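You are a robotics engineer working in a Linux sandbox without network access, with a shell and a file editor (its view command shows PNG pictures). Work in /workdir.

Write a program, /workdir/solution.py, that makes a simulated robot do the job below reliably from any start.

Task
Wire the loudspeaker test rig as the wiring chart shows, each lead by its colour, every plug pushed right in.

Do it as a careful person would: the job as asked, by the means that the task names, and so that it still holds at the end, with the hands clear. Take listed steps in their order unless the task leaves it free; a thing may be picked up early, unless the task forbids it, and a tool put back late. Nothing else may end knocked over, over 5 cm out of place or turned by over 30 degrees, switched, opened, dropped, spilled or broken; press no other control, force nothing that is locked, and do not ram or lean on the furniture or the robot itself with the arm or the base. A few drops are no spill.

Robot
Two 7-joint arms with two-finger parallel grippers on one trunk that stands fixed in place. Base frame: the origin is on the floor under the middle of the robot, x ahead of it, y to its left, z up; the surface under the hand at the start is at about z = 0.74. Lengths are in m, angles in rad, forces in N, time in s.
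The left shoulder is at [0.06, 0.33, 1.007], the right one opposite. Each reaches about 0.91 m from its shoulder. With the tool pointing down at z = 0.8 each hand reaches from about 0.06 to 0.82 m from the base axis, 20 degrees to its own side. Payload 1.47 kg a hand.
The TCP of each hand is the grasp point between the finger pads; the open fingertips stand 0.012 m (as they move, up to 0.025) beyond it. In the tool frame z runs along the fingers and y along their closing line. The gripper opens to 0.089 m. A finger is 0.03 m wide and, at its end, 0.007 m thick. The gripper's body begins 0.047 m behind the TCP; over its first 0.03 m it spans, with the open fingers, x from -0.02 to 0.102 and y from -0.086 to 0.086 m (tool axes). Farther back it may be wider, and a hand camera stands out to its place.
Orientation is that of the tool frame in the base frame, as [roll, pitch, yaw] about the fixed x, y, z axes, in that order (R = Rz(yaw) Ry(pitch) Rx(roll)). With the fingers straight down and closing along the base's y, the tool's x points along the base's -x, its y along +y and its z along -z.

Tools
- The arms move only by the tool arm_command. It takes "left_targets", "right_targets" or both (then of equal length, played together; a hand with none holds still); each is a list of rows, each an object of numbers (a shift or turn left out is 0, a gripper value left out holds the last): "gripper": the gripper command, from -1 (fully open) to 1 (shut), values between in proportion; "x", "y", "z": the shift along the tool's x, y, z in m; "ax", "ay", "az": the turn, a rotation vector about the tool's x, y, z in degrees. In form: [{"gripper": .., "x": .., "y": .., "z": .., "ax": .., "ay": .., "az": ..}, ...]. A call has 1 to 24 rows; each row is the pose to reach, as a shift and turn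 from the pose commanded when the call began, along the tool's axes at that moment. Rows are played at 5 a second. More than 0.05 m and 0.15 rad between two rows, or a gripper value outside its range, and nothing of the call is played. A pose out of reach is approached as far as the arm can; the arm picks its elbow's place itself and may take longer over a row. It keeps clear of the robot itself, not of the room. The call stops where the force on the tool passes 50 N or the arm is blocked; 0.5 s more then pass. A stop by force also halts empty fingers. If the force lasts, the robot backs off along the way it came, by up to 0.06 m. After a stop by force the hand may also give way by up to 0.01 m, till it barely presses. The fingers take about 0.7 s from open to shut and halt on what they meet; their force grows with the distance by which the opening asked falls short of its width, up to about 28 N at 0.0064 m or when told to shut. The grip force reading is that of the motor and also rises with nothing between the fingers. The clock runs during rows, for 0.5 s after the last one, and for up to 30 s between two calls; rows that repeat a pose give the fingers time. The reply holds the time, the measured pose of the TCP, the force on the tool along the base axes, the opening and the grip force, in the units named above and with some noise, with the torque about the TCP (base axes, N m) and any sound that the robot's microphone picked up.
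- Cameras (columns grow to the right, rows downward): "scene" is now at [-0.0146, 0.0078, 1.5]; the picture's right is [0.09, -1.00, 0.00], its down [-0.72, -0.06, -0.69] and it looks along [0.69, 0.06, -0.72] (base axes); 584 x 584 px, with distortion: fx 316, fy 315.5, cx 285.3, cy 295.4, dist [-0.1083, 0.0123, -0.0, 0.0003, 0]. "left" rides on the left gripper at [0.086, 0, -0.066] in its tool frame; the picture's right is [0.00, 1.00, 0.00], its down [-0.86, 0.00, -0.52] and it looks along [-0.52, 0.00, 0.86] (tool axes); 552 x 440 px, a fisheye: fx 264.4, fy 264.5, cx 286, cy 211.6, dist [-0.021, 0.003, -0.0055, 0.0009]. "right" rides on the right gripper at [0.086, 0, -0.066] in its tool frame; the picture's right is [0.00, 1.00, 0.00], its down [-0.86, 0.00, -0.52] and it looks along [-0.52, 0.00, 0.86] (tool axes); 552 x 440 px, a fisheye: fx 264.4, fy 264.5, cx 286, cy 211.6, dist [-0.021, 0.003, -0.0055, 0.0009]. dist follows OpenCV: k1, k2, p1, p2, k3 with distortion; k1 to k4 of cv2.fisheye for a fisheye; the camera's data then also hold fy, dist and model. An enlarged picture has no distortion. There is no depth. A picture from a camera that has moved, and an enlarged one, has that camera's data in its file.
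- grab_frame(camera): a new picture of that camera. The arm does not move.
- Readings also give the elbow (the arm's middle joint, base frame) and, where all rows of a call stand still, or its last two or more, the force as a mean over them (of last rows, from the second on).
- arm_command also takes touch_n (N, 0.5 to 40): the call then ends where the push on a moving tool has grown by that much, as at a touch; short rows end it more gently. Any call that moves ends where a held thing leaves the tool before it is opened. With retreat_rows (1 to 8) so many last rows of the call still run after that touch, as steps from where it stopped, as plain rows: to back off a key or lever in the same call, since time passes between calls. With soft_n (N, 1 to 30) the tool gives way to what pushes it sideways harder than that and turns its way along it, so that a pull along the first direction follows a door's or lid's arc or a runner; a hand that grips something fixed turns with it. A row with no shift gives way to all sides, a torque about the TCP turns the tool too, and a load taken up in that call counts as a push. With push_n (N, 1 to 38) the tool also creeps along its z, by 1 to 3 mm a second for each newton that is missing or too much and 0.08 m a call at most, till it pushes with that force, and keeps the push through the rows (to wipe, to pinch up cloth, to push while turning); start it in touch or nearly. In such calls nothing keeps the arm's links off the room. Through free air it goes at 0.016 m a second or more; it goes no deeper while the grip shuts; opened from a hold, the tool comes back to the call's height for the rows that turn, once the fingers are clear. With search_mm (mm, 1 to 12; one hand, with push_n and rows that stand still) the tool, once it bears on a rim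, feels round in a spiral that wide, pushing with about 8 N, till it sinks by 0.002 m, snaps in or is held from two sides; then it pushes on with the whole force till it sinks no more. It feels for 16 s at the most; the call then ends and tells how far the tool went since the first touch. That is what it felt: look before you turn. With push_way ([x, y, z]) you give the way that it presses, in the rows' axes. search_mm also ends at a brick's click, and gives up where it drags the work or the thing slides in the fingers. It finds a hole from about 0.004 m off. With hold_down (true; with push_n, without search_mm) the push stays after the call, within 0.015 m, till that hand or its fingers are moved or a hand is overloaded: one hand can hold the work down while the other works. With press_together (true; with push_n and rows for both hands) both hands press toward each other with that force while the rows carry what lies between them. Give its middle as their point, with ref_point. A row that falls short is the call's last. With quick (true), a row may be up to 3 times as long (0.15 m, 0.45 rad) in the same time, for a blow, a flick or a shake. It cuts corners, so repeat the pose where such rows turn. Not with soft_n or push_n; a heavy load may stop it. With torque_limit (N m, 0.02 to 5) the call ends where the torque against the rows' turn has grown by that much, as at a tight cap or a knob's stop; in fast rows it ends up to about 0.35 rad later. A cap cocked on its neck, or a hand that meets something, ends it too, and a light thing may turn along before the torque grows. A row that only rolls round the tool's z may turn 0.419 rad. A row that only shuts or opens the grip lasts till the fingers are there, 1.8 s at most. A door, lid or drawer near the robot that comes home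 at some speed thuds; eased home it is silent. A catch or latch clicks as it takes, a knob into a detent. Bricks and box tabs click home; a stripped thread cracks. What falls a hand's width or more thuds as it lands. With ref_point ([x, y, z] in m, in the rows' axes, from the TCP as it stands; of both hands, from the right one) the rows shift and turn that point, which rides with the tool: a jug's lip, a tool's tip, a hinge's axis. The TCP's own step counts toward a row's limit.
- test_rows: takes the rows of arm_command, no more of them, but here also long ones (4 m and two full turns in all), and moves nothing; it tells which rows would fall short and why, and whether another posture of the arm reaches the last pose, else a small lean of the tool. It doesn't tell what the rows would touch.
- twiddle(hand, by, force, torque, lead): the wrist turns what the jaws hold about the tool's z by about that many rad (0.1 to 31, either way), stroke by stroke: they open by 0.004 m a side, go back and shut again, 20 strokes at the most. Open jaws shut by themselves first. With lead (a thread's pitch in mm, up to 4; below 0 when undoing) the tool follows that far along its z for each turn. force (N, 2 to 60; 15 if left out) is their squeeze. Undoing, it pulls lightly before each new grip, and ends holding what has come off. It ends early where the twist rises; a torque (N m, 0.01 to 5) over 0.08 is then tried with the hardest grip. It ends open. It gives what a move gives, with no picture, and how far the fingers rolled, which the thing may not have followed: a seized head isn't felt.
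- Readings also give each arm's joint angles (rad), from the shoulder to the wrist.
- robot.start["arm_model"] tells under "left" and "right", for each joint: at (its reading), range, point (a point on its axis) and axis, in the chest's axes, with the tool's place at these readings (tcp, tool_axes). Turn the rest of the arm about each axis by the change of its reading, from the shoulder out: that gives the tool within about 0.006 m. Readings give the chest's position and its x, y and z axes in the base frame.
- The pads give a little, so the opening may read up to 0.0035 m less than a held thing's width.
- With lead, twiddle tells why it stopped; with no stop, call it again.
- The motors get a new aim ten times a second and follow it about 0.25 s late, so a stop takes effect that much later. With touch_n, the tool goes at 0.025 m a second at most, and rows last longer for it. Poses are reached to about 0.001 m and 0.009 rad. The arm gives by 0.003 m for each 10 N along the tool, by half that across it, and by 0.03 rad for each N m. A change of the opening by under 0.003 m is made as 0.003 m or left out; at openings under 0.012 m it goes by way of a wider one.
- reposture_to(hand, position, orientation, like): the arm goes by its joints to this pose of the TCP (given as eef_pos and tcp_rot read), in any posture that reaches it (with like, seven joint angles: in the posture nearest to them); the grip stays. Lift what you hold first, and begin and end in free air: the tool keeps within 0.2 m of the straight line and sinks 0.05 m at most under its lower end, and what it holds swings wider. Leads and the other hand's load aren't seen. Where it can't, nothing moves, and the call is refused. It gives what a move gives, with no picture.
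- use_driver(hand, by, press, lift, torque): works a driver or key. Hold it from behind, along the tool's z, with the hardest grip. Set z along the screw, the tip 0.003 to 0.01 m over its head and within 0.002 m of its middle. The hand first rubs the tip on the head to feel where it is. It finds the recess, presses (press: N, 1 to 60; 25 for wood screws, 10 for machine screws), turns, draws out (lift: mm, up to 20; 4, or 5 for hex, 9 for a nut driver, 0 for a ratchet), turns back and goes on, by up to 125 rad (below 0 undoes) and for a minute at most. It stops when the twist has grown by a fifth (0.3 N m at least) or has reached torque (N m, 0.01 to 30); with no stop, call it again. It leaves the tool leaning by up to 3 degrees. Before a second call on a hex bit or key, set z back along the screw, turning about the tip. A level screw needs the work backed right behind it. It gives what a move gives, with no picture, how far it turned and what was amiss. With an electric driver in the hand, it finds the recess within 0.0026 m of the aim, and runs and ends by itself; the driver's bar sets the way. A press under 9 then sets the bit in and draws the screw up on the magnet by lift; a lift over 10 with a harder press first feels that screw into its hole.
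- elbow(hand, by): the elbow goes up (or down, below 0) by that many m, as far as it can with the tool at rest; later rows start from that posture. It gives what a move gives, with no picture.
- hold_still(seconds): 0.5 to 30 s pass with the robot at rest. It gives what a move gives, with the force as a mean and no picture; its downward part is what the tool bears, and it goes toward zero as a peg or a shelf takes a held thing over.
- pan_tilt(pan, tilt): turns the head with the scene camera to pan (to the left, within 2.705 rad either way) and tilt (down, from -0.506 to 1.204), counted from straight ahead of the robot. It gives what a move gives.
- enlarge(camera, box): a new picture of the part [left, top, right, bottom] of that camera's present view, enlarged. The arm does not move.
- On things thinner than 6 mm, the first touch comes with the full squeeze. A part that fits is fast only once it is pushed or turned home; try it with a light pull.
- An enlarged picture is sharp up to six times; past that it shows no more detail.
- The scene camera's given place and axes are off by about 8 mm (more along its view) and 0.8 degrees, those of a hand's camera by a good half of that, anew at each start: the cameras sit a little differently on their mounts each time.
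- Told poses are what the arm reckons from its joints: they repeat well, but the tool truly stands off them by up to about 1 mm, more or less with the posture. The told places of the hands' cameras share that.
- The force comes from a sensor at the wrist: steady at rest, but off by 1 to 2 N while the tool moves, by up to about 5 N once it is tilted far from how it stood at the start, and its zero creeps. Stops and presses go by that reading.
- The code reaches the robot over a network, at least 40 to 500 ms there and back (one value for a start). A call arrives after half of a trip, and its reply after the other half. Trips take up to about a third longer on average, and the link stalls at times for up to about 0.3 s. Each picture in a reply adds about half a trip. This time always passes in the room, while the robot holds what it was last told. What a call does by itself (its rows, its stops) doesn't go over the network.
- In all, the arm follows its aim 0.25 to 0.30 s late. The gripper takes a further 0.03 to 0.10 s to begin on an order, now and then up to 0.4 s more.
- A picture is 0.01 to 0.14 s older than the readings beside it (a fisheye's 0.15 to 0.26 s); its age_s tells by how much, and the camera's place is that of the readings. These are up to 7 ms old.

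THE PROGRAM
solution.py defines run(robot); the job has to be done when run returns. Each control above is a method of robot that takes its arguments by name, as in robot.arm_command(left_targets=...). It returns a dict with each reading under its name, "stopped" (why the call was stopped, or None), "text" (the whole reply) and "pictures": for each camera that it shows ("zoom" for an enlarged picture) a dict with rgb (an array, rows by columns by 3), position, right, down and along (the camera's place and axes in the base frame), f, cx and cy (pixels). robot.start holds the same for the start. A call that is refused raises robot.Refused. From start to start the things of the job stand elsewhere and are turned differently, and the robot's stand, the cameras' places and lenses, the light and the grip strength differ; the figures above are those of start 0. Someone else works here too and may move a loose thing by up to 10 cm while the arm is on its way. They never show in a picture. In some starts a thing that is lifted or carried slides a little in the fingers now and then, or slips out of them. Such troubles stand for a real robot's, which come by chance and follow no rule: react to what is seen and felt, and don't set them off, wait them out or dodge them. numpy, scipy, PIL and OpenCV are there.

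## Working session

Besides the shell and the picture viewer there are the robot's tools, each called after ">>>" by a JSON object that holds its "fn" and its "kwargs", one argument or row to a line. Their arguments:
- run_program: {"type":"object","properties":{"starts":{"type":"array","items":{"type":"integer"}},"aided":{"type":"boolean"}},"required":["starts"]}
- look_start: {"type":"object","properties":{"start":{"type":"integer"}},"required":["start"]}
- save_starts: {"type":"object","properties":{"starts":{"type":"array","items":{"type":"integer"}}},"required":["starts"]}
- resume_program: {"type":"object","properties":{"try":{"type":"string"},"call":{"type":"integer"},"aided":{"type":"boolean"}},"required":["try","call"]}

Start 0 reads:
time_s: 0.0
left_eef_pos: [0.4336, 0.1625, 1.062]
left_tcp_rot: [3.142, 0.0, 3.141]
left_force: [0.0, 0.0, 0.0]
left_moment: [0.0, 0.0, 0.0]
left_finger_gap: 0.0887
left_finger_force: 0.1
left_joint angles: [0.892, -0.26, -0.41, 2.014, -0.105, 1.368, -2.625]
left_elbow: [0.058, 0.3658, 1.303]
right_eef_pos: [0.5084, -0.2586, 0.9941]
right_tcp_rot: [3.141, 0.0, 3.14]
right_force: [0.0, 0.0, 0.0]
right_moment: [0.0, 0.0, 0.0]
right_finger_gap: 0.0887
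right_finger_force: 0.0
right_joint angles: [1.74, -0.55, -1.339, 2.007, -0.553, 1.318, -2.546]
right_elbow: [0.1339, -0.4618, 1.2629]
chest position: [0.0001, -0.0001, 1.007]
chest axes: [[1.0, -0.0002, 0.0], [0.0002, 1.0, 0.0], [0.0, 0.0, 1.0]]
head pan, tilt: [0.089, 0.805]
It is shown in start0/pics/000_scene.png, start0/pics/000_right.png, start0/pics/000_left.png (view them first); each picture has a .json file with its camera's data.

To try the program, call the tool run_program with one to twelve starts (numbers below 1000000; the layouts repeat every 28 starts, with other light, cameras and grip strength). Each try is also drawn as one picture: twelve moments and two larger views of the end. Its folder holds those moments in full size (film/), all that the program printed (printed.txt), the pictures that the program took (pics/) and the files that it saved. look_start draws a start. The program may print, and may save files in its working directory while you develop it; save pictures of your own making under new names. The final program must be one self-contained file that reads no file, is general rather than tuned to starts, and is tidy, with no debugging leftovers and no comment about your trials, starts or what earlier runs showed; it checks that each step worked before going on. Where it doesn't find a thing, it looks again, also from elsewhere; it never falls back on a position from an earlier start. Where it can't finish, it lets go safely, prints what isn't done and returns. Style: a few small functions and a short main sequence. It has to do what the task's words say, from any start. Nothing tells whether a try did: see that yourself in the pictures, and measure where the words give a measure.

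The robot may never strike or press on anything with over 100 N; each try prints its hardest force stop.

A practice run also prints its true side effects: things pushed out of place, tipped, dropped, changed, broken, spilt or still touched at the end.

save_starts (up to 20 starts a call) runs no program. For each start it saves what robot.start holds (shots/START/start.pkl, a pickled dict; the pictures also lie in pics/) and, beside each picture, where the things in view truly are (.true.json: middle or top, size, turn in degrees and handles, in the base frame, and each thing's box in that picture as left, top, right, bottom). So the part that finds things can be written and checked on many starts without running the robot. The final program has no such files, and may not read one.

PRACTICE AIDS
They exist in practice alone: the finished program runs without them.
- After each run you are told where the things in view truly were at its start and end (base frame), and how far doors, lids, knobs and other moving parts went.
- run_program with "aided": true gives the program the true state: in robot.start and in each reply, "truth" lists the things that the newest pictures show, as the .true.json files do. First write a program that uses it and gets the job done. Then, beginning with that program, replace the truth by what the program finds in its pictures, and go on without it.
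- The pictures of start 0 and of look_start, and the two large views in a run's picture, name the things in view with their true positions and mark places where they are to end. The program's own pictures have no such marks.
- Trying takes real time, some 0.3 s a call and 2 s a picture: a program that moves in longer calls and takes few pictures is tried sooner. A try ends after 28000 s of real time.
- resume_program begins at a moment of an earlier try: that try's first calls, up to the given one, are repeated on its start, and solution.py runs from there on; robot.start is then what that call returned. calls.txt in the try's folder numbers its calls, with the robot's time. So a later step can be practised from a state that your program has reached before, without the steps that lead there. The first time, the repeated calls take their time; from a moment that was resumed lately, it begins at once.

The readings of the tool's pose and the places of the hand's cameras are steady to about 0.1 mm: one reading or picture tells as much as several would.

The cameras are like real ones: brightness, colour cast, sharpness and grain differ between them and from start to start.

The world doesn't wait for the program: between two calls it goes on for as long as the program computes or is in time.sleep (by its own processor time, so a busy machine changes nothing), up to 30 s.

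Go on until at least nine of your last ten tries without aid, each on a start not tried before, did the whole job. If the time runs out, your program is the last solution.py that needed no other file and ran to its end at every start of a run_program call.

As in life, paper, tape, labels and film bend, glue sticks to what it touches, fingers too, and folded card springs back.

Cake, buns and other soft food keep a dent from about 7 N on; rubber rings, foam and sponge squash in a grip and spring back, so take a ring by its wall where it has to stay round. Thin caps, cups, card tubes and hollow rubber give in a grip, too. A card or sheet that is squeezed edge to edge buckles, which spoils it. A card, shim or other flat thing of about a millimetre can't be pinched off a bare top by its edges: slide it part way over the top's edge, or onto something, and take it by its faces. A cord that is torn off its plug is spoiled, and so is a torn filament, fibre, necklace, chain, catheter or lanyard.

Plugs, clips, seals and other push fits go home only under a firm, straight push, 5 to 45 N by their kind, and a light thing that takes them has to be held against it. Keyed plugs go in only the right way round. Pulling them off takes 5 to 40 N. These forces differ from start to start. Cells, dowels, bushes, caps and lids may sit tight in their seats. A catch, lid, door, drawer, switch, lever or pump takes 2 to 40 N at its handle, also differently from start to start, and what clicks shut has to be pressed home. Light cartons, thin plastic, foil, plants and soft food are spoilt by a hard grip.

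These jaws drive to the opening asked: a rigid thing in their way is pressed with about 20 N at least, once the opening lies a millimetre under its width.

```bash
cd /workdir; ls -laR . | head -50; cat start0/pics/*.json; nproc; free -g; python3 -c "import cv2, numpy, scipy; print(cv2.__version__, numpy.__version__, scipy.__version__)"
```

```text
.:
total 16
drwxr-xr-x  4 agent agent 4096 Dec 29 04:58 .
drwxr-xr-x 22 root  root  4096 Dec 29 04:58 ..
drwxr-xr-x  2 agent agent 4096 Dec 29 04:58 pics
drwxr-xr-x  3 agent agent 4096 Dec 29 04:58 start0

./pics:
total 8
drwxr-xr-x 2 agent agent 4096 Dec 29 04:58 .
drwxr-xr-x 4 agent agent 4096 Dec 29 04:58 ..

./start0:
total 12
drwxr-xr-x 3 agent agent 4096 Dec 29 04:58 .
drwxr-xr-x 4 agent agent 4096 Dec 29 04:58 ..
drwxr-xr-x 2 agent agent 4096 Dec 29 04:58 pics

./start0/pics:
total 1164
drwxr-xr-x 2 agent agent   4096 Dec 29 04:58 .
drwxr-xr-x 3 agent agent   4096 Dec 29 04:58 ..
-rw-r--r-- 1 agent agent    268 Jan  1  1970 000_left.json
-rw-r--r-- 1 agent agent 398661 Jan  1  1970 000_left.png
-rw-r--r-- 1 agent agent    269 Jan  1  1970 000_right.json
-rw-r--r-- 1 agent agent 337668 Jan  1  1970 000_right.png
-rw-r--r-- 1 agent agent    269 Jan  1  1970 000_scene.json
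-rw-r--r-- 1 agent agent 428979 Jan  1  1970 000_scene.png
{"position": [0.3469, 0.1616, 1.1287], "right": [-0.0002, 1.0, 0.0004], "down": [0.8561, -0.0, 0.5168], "along": [0.5168, 0.0005, -0.8561], "f": 264.4, "cx": 286.0, "cy": 211.6, "fy": 264.5, "dist": [-0.021, 0.003, -0.0055, 0.0009], "model": "fisheye", "age_s": 0.195}{"position": [0.4217, -0.2598, 1.0596], "right": [0.0007, 1.0, -0.0006], "down": [0.856, -0.0004, 0.517], "along": [0.517, -0.0008, -0.856], "f": 264.4, "cx": 286.0, "cy": 211.6, "fy": 264.5, "dist": [-0.021, 0.003, -0.0055, 0.0009], "model": "fisheye", "age_s": 0.224}{"position": [-0.0146, 0.0078, 1.5], "right": [0.0882, -0.9961, 0.0], "down": [-0.7172, -0.0635, -0.694], "along": [0.6913, 0.0612, -0.72], "f": 316.0, "cx": 285.3, "cy": 295.4, "fy": 315.5, "dist": [-0.1083, 0.0123, -0.0, 0.0003, 0], "model": "radial", "age_s": 0.047}2
               total        used        free      shared  buff/cache   available
Mem:               3           0           3           0           0           3
Swap:              0           0           0
4.12.0 2.3.5 1.16.1
```

View /workdir/start0/pics/000_scene.png

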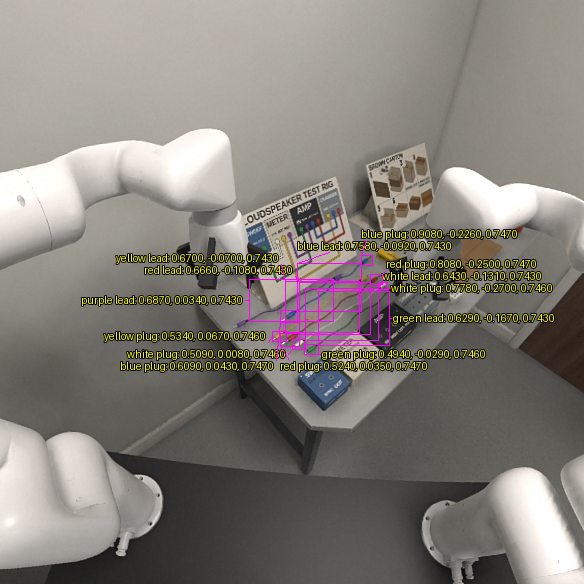

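View /workdir/start0/pics/000_right.png

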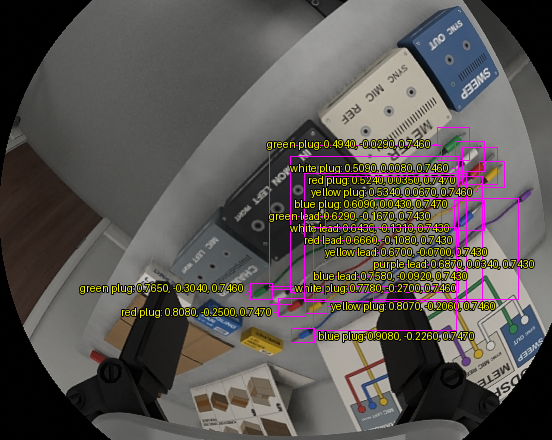

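View /workdir/start0/pics/000_left.png

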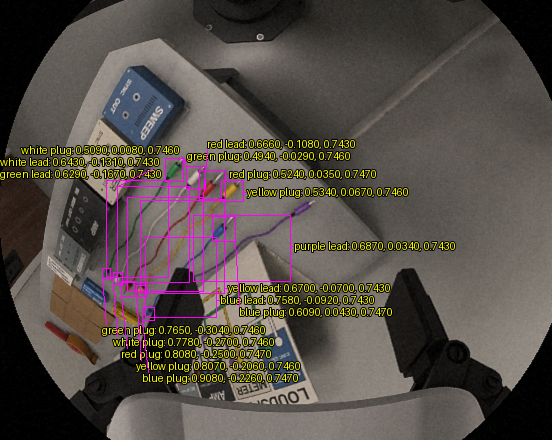

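>>> {"fn": "save_starts", "kwargs": {
  "starts": [0,1,2,3,4,5,6,7,8,9,10,11,12,13]
}}

```text
shots/0: start.pkl, pics/000_scene.true.json, pics/000_right.true.json, pics/000_left.true.json
shots/1: start.pkl, pics/000_scene.true.json, pics/000_right.true.json, pics/000_left.true.json
shots/2: start.pkl, pics/000_scene.true.json, pics/000_right.true.json, pics/000_left.true.json
shots/3: start.pkl, pics/000_scene.true.json, pics/000_right.true.json, pics/000_left.true.json
shots/4: start.pkl, pics/000_scene.true.json, pics/000_right.true.json, pics/000_left.true.json
shots/5: start.pkl, pics/000_scene.true.json, pics/000_right.true.json, pics/000_left.true.json
shots/6: start.pkl, pics/000_scene.true.json, pics/000_right.true.json, pics/000_left.true.json
shots/7: start.pkl, pics/000_scene.true.json, pics/000_right.true.json, pics/000_left.true.json
shots/8: start.pkl, pics/000_scene.true.json, pics/000_right.true.json, pics/000_left.true.json
shots/9: start.pkl, pics/000_scene.true.json, pics/000_right.true.json, pics/000_left.true.json
shots/10: start.pkl, pics/000_scene.true.json, pics/000_right.true.json, pics/000_left.true.json
shots/11: start.pkl, pics/000_scene.true.json, pics/000_right.true.json, pics/000_left.true.json
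shots/12: start.pkl, pics/000_scene.true.json, pics/000_right.true.json, pics/000_left.true.json
shots/13: start.pkl, pics/000_scene.true.json, pics/000_right.true.json, pics/000_left.true.json
```

>>> {"fn": "look_start", "kwargs": {
  "start": 1
}}

```text
time_s: 0.0
left_eef_pos: [0.3909, 0.2487, 1.0623]
left_tcp_rot: [-3.14, 0.0, -3.138]
left_force: [0.0, 0.0, 0.0]
left_moment: [0.0, 0.0, 0.0]
left_finger_gap: 0.0887
left_finger_force: 0.1
left_joint angles: [0.335, -0.473, -0.075, 2.215, -0.033, 1.396, -2.864]
left_elbow: [-0.0211, 0.3622, 1.2919]
right_eef_pos: [0.3875, -0.0574, 1.0925]
right_tcp_rot: [-3.141, 0.0, -3.14]
right_force: [0.0, 0.0, 0.0]
right_moment: [0.0, 0.0, 0.0]
right_finger_gap: 0.0887
right_finger_force: 0.0
right_joint angles: [0.613, -0.176, 0.073, 1.869, 0.012, 1.447, -2.459]
right_elbow: [0.0581, -0.3269, 1.3051]
chest position: [-0.0, 0.0001, 1.0071]
chest axes: [[1.0, 0.0004, 0.0], [-0.0004, 1.0, 0.0], [0.0, 0.0, 1.0]]
head pan, tilt: [0.251, 0.967]
pictures: runs/002_start1/pics/000_scene.png, runs/002_start1/pics/000_right.png, runs/002_start1/pics/000_left.png
```

>>> {"fn": "save_starts", "kwargs": {
  "starts": [14,15,16,17,18,19,20,21,22,23,24,25,26,27]
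}}

```text
shots/14: start.pkl, pics/000_scene.true.json, pics/000_right.true.json, pics/000_left.true.json
shots/15: start.pkl, pics/000_scene.true.json, pics/000_right.true.json, pics/000_left.true.json
shots/16: start.pkl, pics/000_scene.true.json, pics/000_right.true.json, pics/000_left.true.json
shots/17: start.pkl, pics/000_scene.true.json, pics/000_right.true.json, pics/000_left.true.json
shots/18: start.pkl, pics/000_scene.true.json, pics/000_right.true.json, pics/000_left.true.json
shots/19: start.pkl, pics/000_scene.true.json, pics/000_right.true.json, pics/000_left.true.json
shots/20: start.pkl, pics/000_scene.true.json, pics/000_right.true.json, pics/000_left.true.json
shots/21: start.pkl, pics/000_scene.true.json, pics/000_right.true.json, pics/000_left.true.json
shots/22: start.pkl, pics/000_scene.true.json, pics/000_right.true.json, pics/000_left.true.json
shots/23: start.pkl, pics/000_scene.true.json, pics/000_right.true.json, pics/000_left.true.json
shots/24: start.pkl, pics/000_scene.true.json, pics/000_right.true.json, pics/000_left.true.json
shots/25: start.pkl, pics/000_scene.true.json, pics/000_right.true.json, pics/000_left.true.json
shots/26: start.pkl, pics/000_scene.true.json, pics/000_right.true.json, pics/000_left.true.json
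shots/27: start.pkl, pics/000_scene.true.json, pics/000_right.true.json, pics/000_left.true.json
```

```bash
cd /workdir; ls shots/0 shots/0/pics; cat shots/0/pics/000_scene.true.json; echo; cat shots/0/pics/000_right.true.json; python3 -c "
import pickle
d=pickle.load(open('shots/0/start.pkl','rb'))
for k,v in d.items():
    if k=='pictures':
        for c,p in v.items(): print(c,{a:(b if a!='rgb' else b.shape) for a,b in p.items()})
    else: print(k,':',v)
"
```

```text
shots/0:
pics
start.pkl

shots/0/pics:
000_left.json
000_left.png
000_left.true.json
000_right.json
000_right.png
000_right.true.json
000_scene.json
000_scene.png
000_scene.true.json
{"time_s": 0.0, "things": [{"name": "green lead", "centre": [0.629, -0.167, 0.743], "corners": [[0.511, -0.046, 0.746], [0.511, -0.046, 0.746], [0.748, -0.287, 0.746], [0.748, -0.287, 0.746]], "top_z": 0.746, "box": [318, 291, 389, 345]}, {"name": "green plug", "centre": [0.494, -0.029, 0.746], "size": [0.012, 0.012, 0.052], "yaw": -138.0, "tilt": 90, "foot_top_z": [0.74, 0.752], "box": [304, 344, 318, 354]}, {"name": "green plug", "centre": [0.765, -0.304, 0.746], "size": [0.012, 0.012, 0.052], "yaw": 47.0, "tilt": 90, "foot_top_z": [0.74, 0.752]}, {"name": "white lead", "centre": [0.643, -0.131, 0.743], "corners": [[0.526, -0.009, 0.746], [0.526, -0.009, 0.746], [0.761, -0.252, 0.746], [0.761, -0.252, 0.746]], "top_z": 0.746, "box": [305, 288, 378, 340]}, {"name": "white plug", "centre": [0.509, 0.008, 0.746], "size": [0.012, 0.012, 0.052], "yaw": -139.0, "tilt": 90, "foot_top_z": [0.74, 0.752], "box": [292, 339, 305, 349]}, {"name": "white plug", "centre": [0.778, -0.27, 0.746], "size": [0.012, 0.012, 0.052], "yaw": 46.0, "tilt": 90, "foot_top_z": [0.74, 0.752], "box": [378, 282, 387, 289]}, {"name": "red lead", "centre":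 [0.666, -0.108, 0.743], "corners": [[0.547, 0.012, 0.747], [0.547, 0.012, 0.747], [0.786, -0.227, 0.747], [0.786, -0.227, 0.747]], "top_z": 0.747, "box": [299, 282, 370, 334]}, {"name": "red plug", "centre": [0.524, 0.035, 0.747], "size": [0.014, 0.014, 0.068], "yaw": -138.0, "tilt": 90, "foot_top_z": [0.74, 0.754], "box": [280, 333, 299, 346]}, {"name": "red plug", "centre": [0.808, -0.25, 0.747], "size": [0.014, 0.014, 0.068], "yaw": 47.0, "tilt": 90, "foot_top_z": [0.74, 0.754], "box": [370, 274, 382, 284]}, {"name": "yellow lead", "centre": [0.67, -0.07, 0.743], "corners": [[0.551, 0.05, 0.746], [0.551, 0.05, 0.746], [0.79, -0.189, 0.746], [0.79, -0.189, 0.746]], "top_z": 0.746, "box": [285, 281, 359, 332]}, {"name": "yellow plug", "centre": [0.534, 0.067, 0.746], "size": [0.012, 0.012, 0.052], "yaw": 57.0, "tilt": 90, "foot_top_z": [0.74, 0.752], "box": [272, 331, 286, 341]}, {"name": "yellow plug", "centre": [0.807, -0.206, 0.746], "size": [0.012, 0.012, 0.052], "yaw": 50.0, "tilt": 90, "foot_top_z": [0.74, 0.752]}, {"name": "blue lead", "centre": [0.758, -0.092, 0.743], "corners": [[0.633, 0.022, 0.747], [0.633, 0.022, 0.747], [0.884, -0.204, 0.747], [0.884, -0.204, 0.747]], "top_z": 0.747, "box": [297, 263, 361, 311]}, {"name": "blue plug", "centre": [0.609, 0.043, 0.747], "size": [0.014, 0.014, 0.068], "yaw": -135.0, "tilt": 90, "foot_top_z": [0.74, 0.754], "box": [280, 310, 297, 322]}, {"name": "blue plug", "centre": [0.908, -0.226, 0.747], "size": [0.014, 0.014, 0.068], "yaw": 50.0, "tilt": 90, "foot_top_z": [0.74, 0.754], "box": [361, 255, 372, 265]}, {"name": "purple lead", "centre": [0.687, 0.034, 0.743], "corners": [[0.583, 0.167, 0.746], [0.793, -0.098, 0.746], [0.793, -0.098, 0.746], [0.583, 0.167, 0.746]], "top_z": 0.746, "box": [249, 279, 333, 321]}]}
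{"time_s": 0.0, "things": [{"name": "green lead", "centre": [0.629, -0.167, 0.743], "corners": [[0.511, -0.046, 0.746], [0.511, -0.046, 0.746], [0.748, -0.287, 0.746], [0.748, -0.287, 0.746]], "top_z": 0.746, "box": [269, 145, 441, 286]}, {"name": "green plug", "centre": [0.494, -0.029, 0.746], "size": [0.012, 0.012, 0.052], "yaw": -138.0, "tilt": 90, "foot_top_z": [0.74, 0.752], "box": [437, 127, 469, 160]}, {"name": "green plug", "centre": [0.765, -0.304, 0.746], "size": [0.012, 0.012, 0.052], "yaw": 47.0, "tilt": 90, "foot_top_z": [0.74, 0.752], "box": [250, 283, 272, 299]}, {"name": "white lead", "centre": [0.643, -0.131, 0.743], "corners": [[0.526, -0.009, 0.746], [0.526, -0.009, 0.746], [0.761, -0.252, 0.746], [0.761, -0.252, 0.746]], "top_z": 0.746, "box": [290, 156, 458, 292]}, {"name": "white plug", "centre": [0.509, 0.008, 0.746], "size": [0.012, 0.012, 0.052], "yaw": -139.0, "tilt": 90, "foot_top_z": [0.74, 0.752], "box": [455, 141, 484, 171]}, {"name": "white plug", "centre": [0.778, -0.27, 0.746], "size": [0.012, 0.012, 0.052], "yaw": 46.0, "tilt": 90, "foot_top_z": [0.74, 0.752], "box": [269, 289, 291, 304]}, {"name": "red lead", "centre": [0.666, -0.108, 0.743], "corners": [[0.547, 0.012, 0.747], [0.547, 0.012, 0.747], [0.786, -0.227, 0.747], [0.786, -0.227, 0.747]], "top_z": 0.747, "box": [304, 173, 466, 301]}, {"name": "red plug", "centre": [0.524, 0.035, 0.747], "size": [0.014, 0.014, 0.068], "yaw": -138.0, "tilt": 90, "foot_top_z": [0.74, 0.754], "box": [462, 147, 497, 184]}, {"name": "red plug", "centre": [0.808, -0.25, 0.747], "size": [0.014, 0.014, 0.068], "yaw": 47.0, "tilt": 90, "foot_top_z": [0.74, 0.754], "box": [278, 298, 305, 316]}, {"name": "yellow lead", "centre": [0.67, -0.07, 0.743], "corners": [[0.551, 0.05, 0.746], [0.551, 0.05, 0.746],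 [0.79, -0.189, 0.746], [0.79, -0.189, 0.746]], "top_z": 0.746, "box": [325, 176, 482, 301]}, {"name": "yellow plug", "centre": [0.534, 0.067, 0.746], "size": [0.012, 0.012, 0.052], "yaw": 57.0, "tilt": 90, "foot_top_z": [0.74, 0.752], "box": [479, 161, 504, 187]}, {"name": "yellow plug", "centre": [0.807, -0.206, 0.746], "size": [0.012, 0.012, 0.052], "yaw": 50.0, "tilt": 90, "foot_top_z": [0.74, 0.752], "box": [305, 299, 327, 313]}, {"name": "blue lead", "centre": [0.758, -0.092, 0.743], "corners": [[0.633, 0.022, 0.747], [0.633, 0.022, 0.747], [0.884, -0.204, 0.747], [0.884, -0.204, 0.747]], "top_z": 0.747, "box": [313, 227, 456, 330]}, {"name": "blue plug", "centre": [0.609, 0.043, 0.747], "size": [0.014, 0.014, 0.068], "yaw": -135.0, "tilt": 90, "foot_top_z": [0.74, 0.754], "box": [454, 200, 484, 230]}, {"name": "blue plug", "centre": [0.908, -0.226, 0.747], "size": [0.014, 0.014, 0.068], "yaw": 50.0, "tilt": 90, "foot_top_z": [0.74, 0.754], "box": [291, 328, 314, 342]}, {"name": "purple lead", "centre": [0.687, 0.034, 0.743], "corners": [[0.583, 0.167, 0.746], [0.793, -0.098, 0.746], [0.793, -0.098, 0.746], [0.583, 0.167, 0.746]], "top_z": 0.746, "box": [373, 198, 518, 299]}]}stopped : None
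text : time_s: 0.0
left_eef_pos: [0.4336, 0.1625, 1.062]
left_tcp_rot: [3.142, 0.0, 3.141]
left_force: [0.0, 0.0, 0.0]
left_moment: [0.0, 0.0, 0.0]
left_finger_gap: 0.0887
left_finger_force: 0.1
left_joint angles: [0.892, -0.26, -0.41, 2.014, -0.105, 1.368, -2.625]
left_elbow: [0.058, 0.3658, 1.303]
right_eef_pos: [0.5084, -0.2586, 0.9941]
right_tcp_rot: [3.141, 0.0, 3.14]
right_force: [0.0, 0.0, 0.0]
right_moment: [0.0, 0.0, 0.0]
right_finger_gap: 0.0887
right_finger_force: 0.0
right_joint angles: [1.74, -0.55, -1.339, 2.007, -0.553, 1.318, -2.546]
right_elbow: [0.1339, -0.4618, 1.2629]
chest position: [0.0001, -0.0001, 1.007]
chest axes: [[1.0, -0.0002, 0.0], [0.0002, 1.0, 0.0], [0.0, 0.0, 1.0]]
head pan, tilt: [0.089, 0.805]
time_s : 0.0
left_eef_pos : [0.4336, 0.1625, 1.062]
left_tcp_rot : [3.142, 0.0, 3.141]
left_force : [0.0, 0.0, 0.0]
left_moment : [0.0, 0.0, 0.0]
left_finger_gap : 0.0887
left_finger_force : 0.1
left_joint angles : [0.892, -0.26, -0.41, 2.014, -0.105, 1.368, -2.625]
left_elbow : [0.058, 0.3658, 1.303]
right_eef_pos : [0.5084, -0.2586, 0.9941]
right_tcp_rot : [3.141, 0.0, 3.14]
right_force : [0.0, 0.0, 0.0]
right_moment : [0.0, 0.0, 0.0]
right_finger_gap : 0.0887
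right_finger_force : 0.0
right_joint angles : [1.74, -0.55, -1.339, 2.007, -0.553, 1.318, -2.546]
right_elbow : [0.1339, -0.4618, 1.2629]
chest position : [0.0001, -0.0001, 1.007]
chest axes : [[1.0, -0.0002, 0.0], [0.0002, 1.0, 0.0], [0.0, 0.0, 1.0]]
head pan, tilt : [0.089, 0.805]
scene {'position': array([-0.0146,  0.0078,  1.5   ]), 'right': array([ 0.0882, -0.9961,  0.    ]), 'down': array([-0.7172, -0.0635, -0.694 ]), 'along': array([ 0.6913,  0.0612, -0.72  ]), 'f': 316.0, 'cx': 285.3, 'cy': 295.4, 'fy': 315.5, 'dist': array([-0.1083,  0.0123, -0.    ,  0.0003,  0.    ]), 'model': 'radial', 'age_s': 0.047, 'rgb': (584, 584, 3)}
right {'position': array([ 0.4217, -0.2598,  1.0596]), 'right': array([ 7.e-04,  1.e+00, -6.e-04]), 'down': array([ 8.56e-01, -4.00e-04,  5.17e-01]), 'along': array([ 5.17e-01, -8.00e-04, -8.56e-01]), 'f': 264.4, 'cx': 286.0, 'cy': 211.6, 'fy': 264.5, 'dist': array([-0.021 ,  0.003 , -0.0055,  0.0009]), 'model': 'fisheye', 'age_s': 0.224, 'rgb': (440, 552, 3)}
left {'position': array([0.3469, 0.1616, 1.1287]), 'right': array([-2.e-04,  1.e+00,  4.e-04]), 'down': array([ 0.8561, -0.    ,  0.5168]), 'along': array([ 5.168e-01,  5.000e-04, -8.561e-01]), 'f': 264.4, 'cx': 286.0, 'cy': 211.6, 'fy': 264.5, 'dist': array([-0.021 ,  0.003 , -0.0055,  0.0009]), 'model': 'fisheye', 'age_s': 0.195, 'rgb': (440, 552, 3)}
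arm_model : {'left': {'at': [0.89169, -0.2604, -0.4098, 2.01498, -0.10542, 1.36799, -2.62567], 'range': [[-3.05433, 3.05433], [-2.02458, 2.05949], [-3.05433, 3.05433], [-0.05236, 3.15905], [-3.05433, 3.05433], [-1.65806, 3.10669], [-3.05433, 3.05433]], 'point': [[0.06, 0.33, 0.0], [0.06, 0.33, 0.0], [0.0126, 0.3887, 0.2831], [0.0581, 0.3656, 0.2955], [0.3675, 0.1997, 0.3018], [0.3675, 0.1997, 0.3018], [0.4336, 0.1623, 0.2048]], 'axis': [[0.0, 0.0, -1.0], [0.7781, 0.6281, 0.0], [0.1618, -0.2004, -0.9663], [0.4719, 0.8757, -0.1026], [-0.8521, 0.4828, 0.2019], [0.4931, 0.87, 0.0004], [0.0003, -0.0006, 1.0]], 'slides': [False, False, False, False, False, False, False], 'tcp': [0.4335, 0.1624, 0.055], 'tool_axes': [[-1.0, -0.0003, 0.0003], [-0.0003, 1.0, 0.0006], [-0.0003, 0.0006, -1.0]]}, 'right': {'at': [1.73974, -0.54995, -1.33779, 2.0073, -0.55344, 1.3172, -2.54661], 'range': [[-3.05433, 3.05433], [-2.02458, 2.05949], [-3.05433, 3.05433], [-0.05236, 3.15905], [-3.05433, 3.05433], [-1.65806, 3.10669], [-3.05433, 3.05433]], 'point': [[0.06, -0.33, 0.0], [0.06, -0.33, 0.0], [0.0858, -0.481, 0.2498], [0.1344, -0.4622, 0.2561], [0.4456, -0.301, 0.2339], [0.4456, -0.301, 0.2339], [0.5085, -0.2585, 0.1369]], 'axis': [[0.0, 0.0, 1.0], [-0.9858, -0.1682, 0.0], [0.0879, -0.5153, 0.8525], [-0.3671, 0.7789, 0.5086], [0.802, 0.5419, -0.2511], [-0.5599, 0.8285, -0.0003], [-0.0001, -0.0004, -1.0]], 'slides': [False, False, False, False, False, False, False], 'tcp': [0.5085, -0.2586, -0.0129], 'tool_axes': [[-1.0, 0.0007, 0.0001], [0.0007, 1.0, -0.0004], [-0.0001, -0.0004, -1.0]]}}
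```

```bash
cd /workdir; mkdir -p dev view; cat > dev/mont.py <<'E'
import sys, cv2, numpy as np
def mont(ims, cols, scale=1):
    h=max(i.shape[0] for i in ims); w=max(i.shape[1] for i in ims)
    rows=(len(ims)+cols-1)//cols
    out=np.zeros((rows*h,cols*w,3),np.uint8)
    for k,i in enumerate(ims):
        out[k//cols*h:k//cols*h+i.shape[0],k%cols*w:k%cols*w+i.shape[1]]=i
    if scale!=1: out=cv2.resize(out,None,fx=scale,fy=scale,interpolation=cv2.INTER_AREA if scale<1 else cv2.INTER_CUBIC)
    return out
if __name__=='__main__':
    out,cols,scale=sys.argv[1],int(sys.argv[2]),float(sys.argv[3])
    cv2.imwrite(out,mont([cv2.imread(f) for f in sys.argv[4:]],cols,scale))
E
python3 dev/mont.py view/a.png 3 1 shots/{0,1,2,3,4,5}/pics/000_scene.png
python3 dev/mont.py view/b.png 3 1 shots/{0,1,2,3,4,5}/pics/000_right.png shots/{0,1,2}/pics/000_left.png
```

```text
(no output)
```

View /workdir/view/a.png

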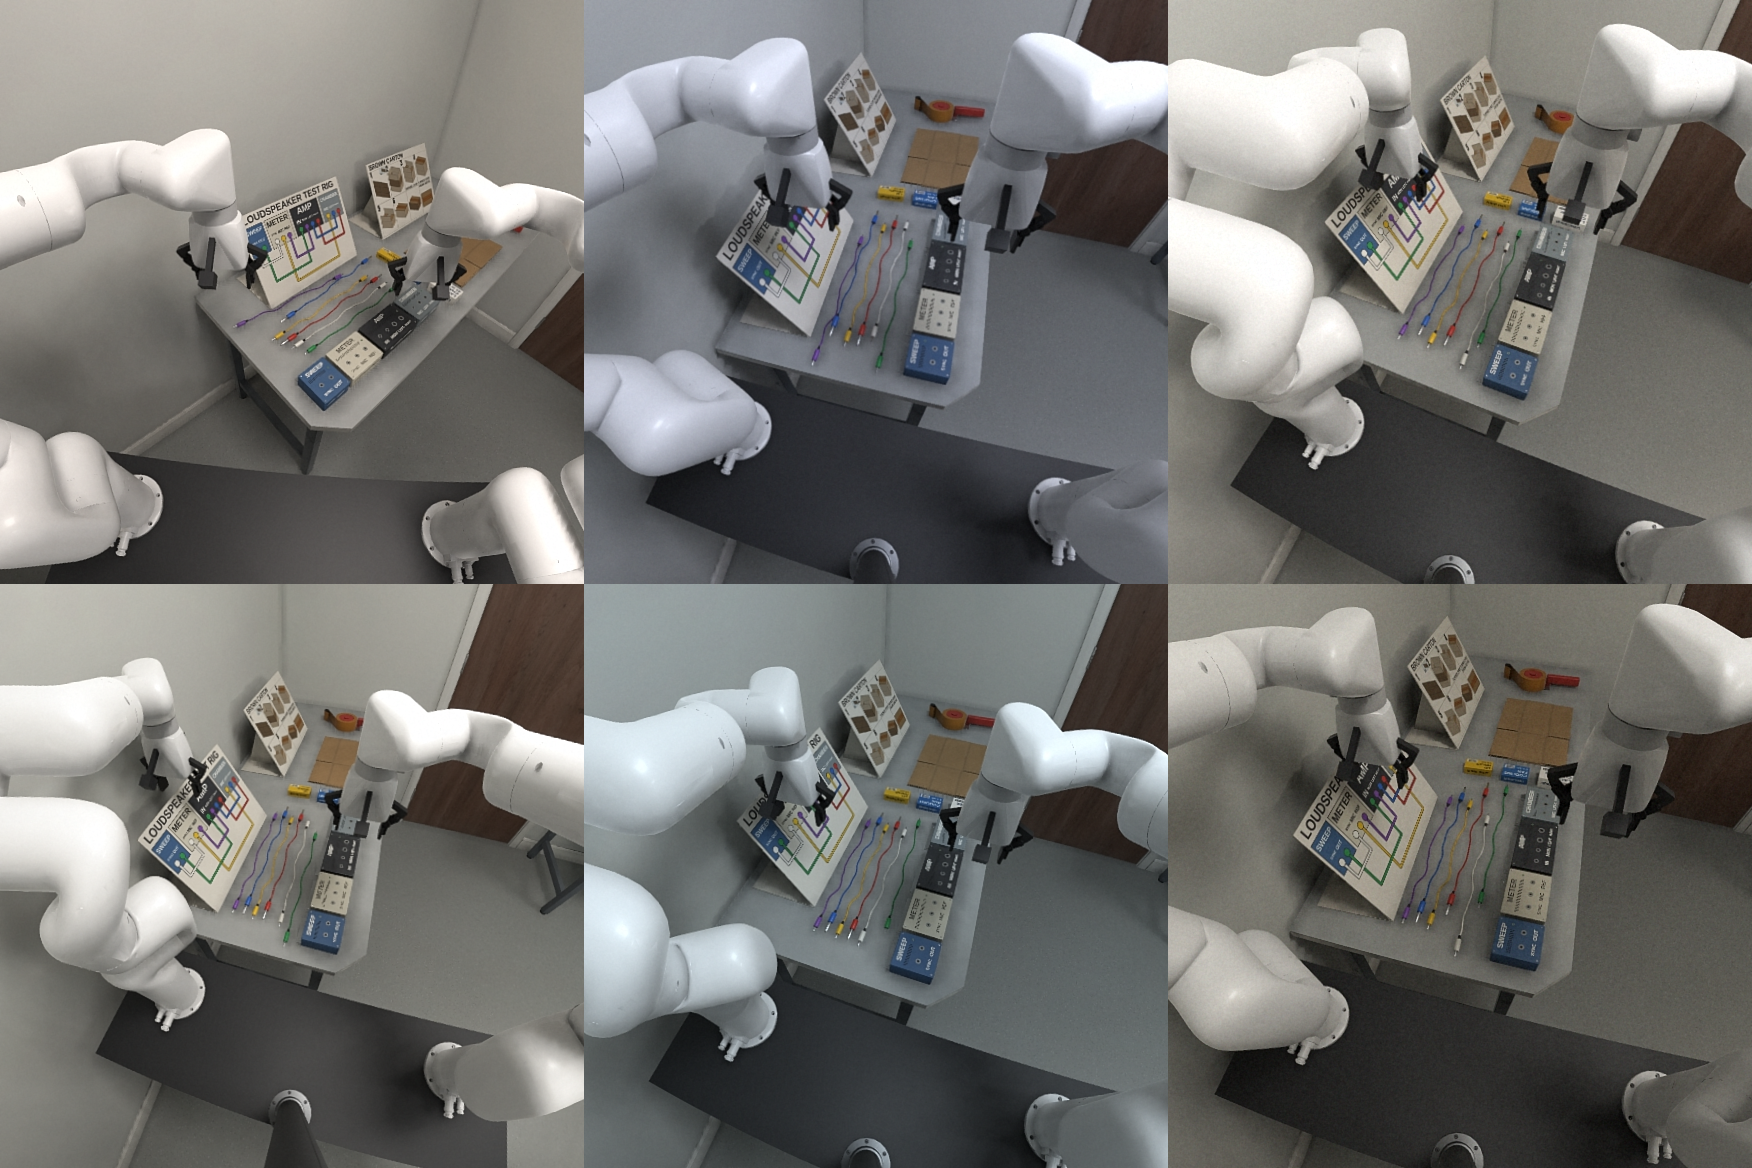

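View /workdir/view/b.png

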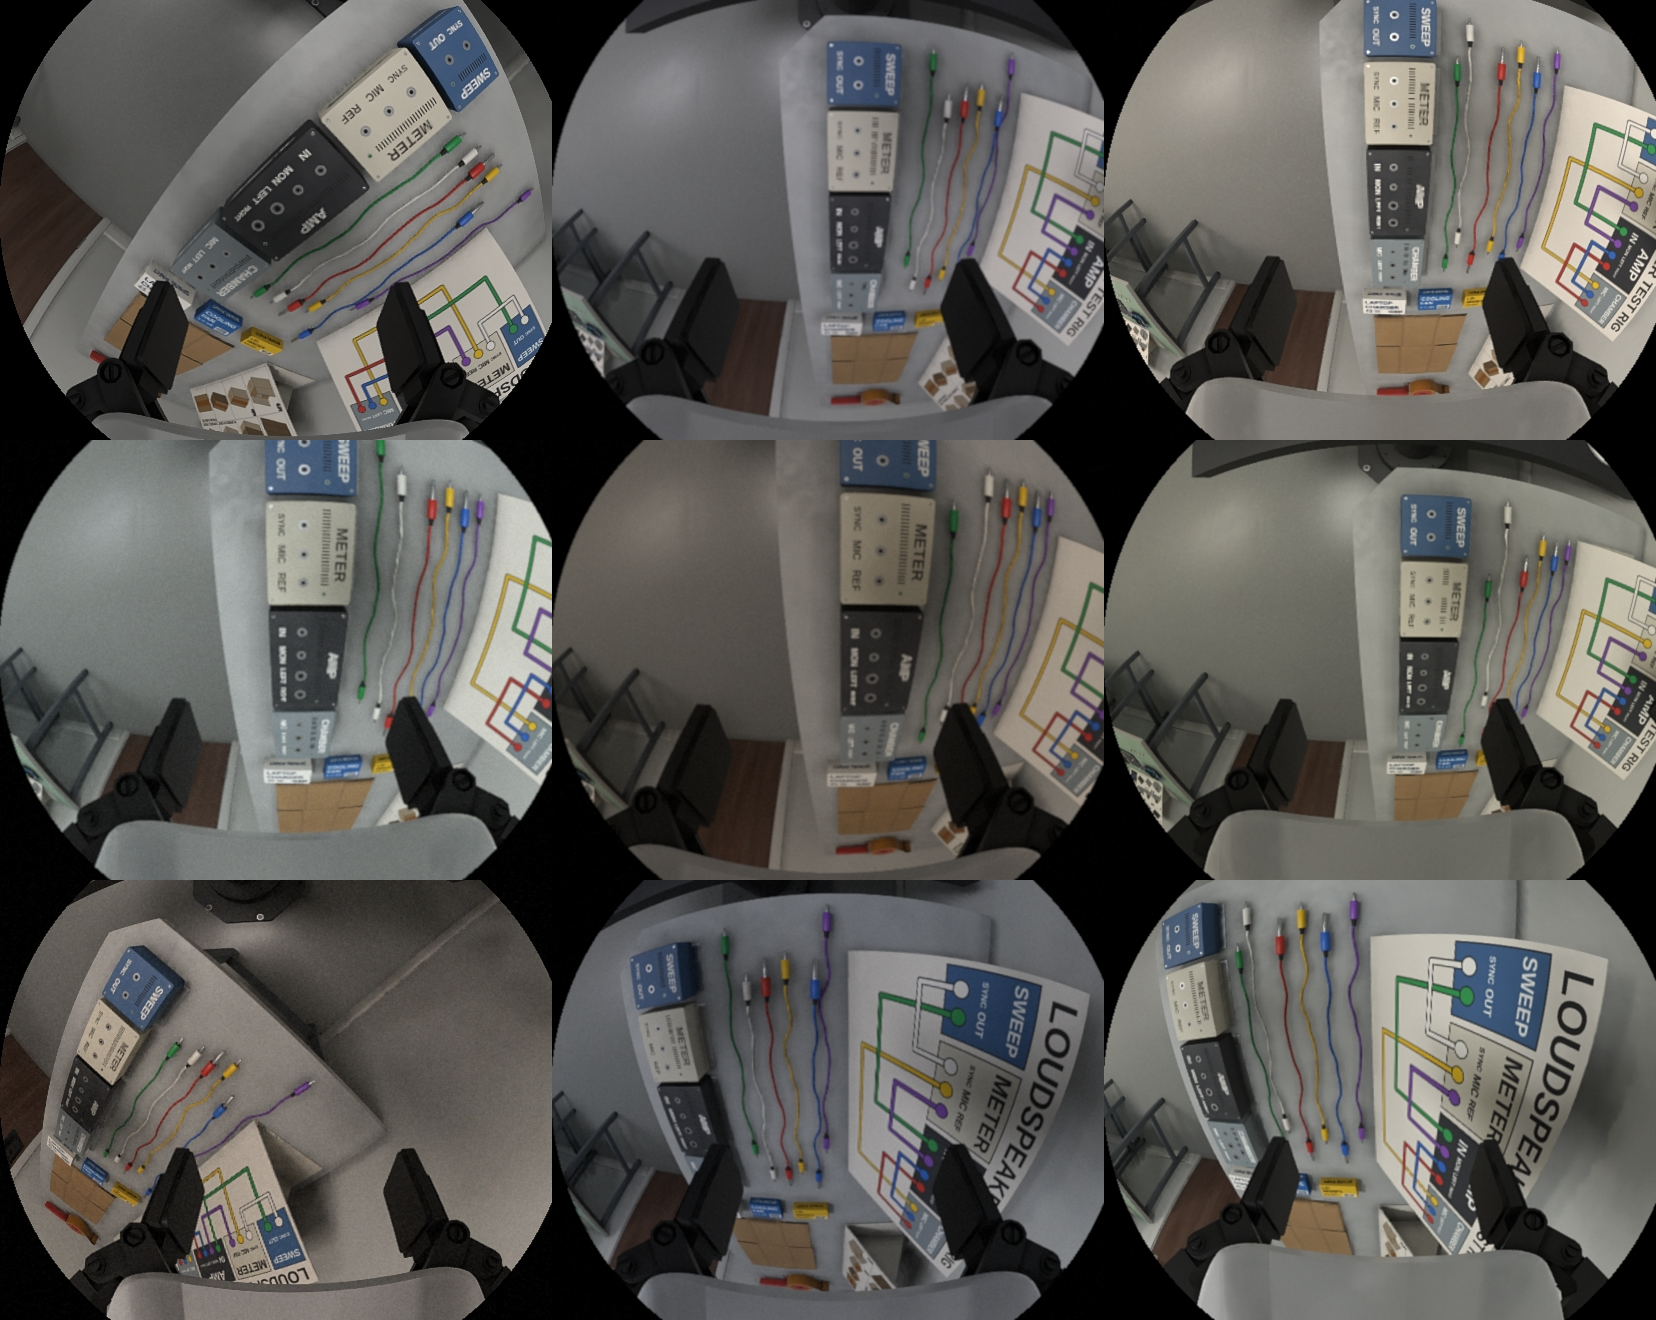

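```bash
cd /workdir; cat > dev/cam.py <<'E'
import numpy as np, cv2, pickle, json
def project(p, P):
    P=np.asarray(P,float)
    d=P-np.asarray(p['position'])
    x=d@np.asarray(p['right']); y=d@np.asarray(p['down']); z=d@np.asarray(p['along'])
    m=p.get('model'); k=p.get('dist')
    if m=='fisheye':
        r=np.hypot(x,y)+1e-12; th=np.arctan2(r,z); t2=th*th
        td=th*(1+t2*(k[0]+t2*(k[1]+t2*(k[2]+t2*k[3]))))
        u,v=x/r*td,y/r*td
    else:
        z=np.maximum(z,1e-6)
        u,v=x/z,y/z
        if m=='radial':
            r2=u*u+v*v; s=1+r2*(k[0]+r2*(k[1]+r2*k[4]))
            u,v=u*s+2*k[2]*u*v+k[3]*(r2+2*u*u), v*s+k[2]*(r2+2*v*v)+2*k[3]*u*v
    return np.stack([p['cx']+p['f']*u,p['cy']+p.get('fy',p['f'])*v],-1)
def ortho(p,z,x0,x1,y0,y1,res):
    xs=np.arange(x1,x0,-res); ys=np.arange(y1,y0,-res)
    X,Y=np.meshgrid(xs,ys,indexing='ij')
    uv=project(p,np.stack([X,Y,np.full_like(X,z)],-1)).astype(np.float32)
    return cv2.remap(np.ascontiguousarray(p['rgb']),uv[...,0],uv[...,1],cv2.INTER_CUBIC)
def start(n): return pickle.load(open(f'/workdir/shots/{n}/start.pkl','rb'))
def load(path):
    p=json.load(open(path.replace('.png','.json')))
    p={k:(np.array(v) if isinstance(v,list) else v) for k,v in p.items()}
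    p['rgb']=cv2.imread(path)[...,::-1].copy()
    return p
def save(path,rgb): cv2.imwrite(path,np.ascontiguousarray(rgb[...,::-1]))
E
cat > dev/o.py <<'E'
from cam import *; from mont import mont
ims=[]
for n in range(28):
    s=start(n); im=ortho(s['pictures']['scene'],0.75,0.2,1.1,-0.5,0.5,0.0025).copy()
    cv2.putText(im,str(n),(5,25),0,0.8,(255,255,0),2); ims.append(im)
save('/workdir/view/a.png',mont(ims[:15],5)); save('/workdir/view/b.png',mont(ims[15:],5))
E
cd dev; python3 o.py
```

```text
(no output)
```

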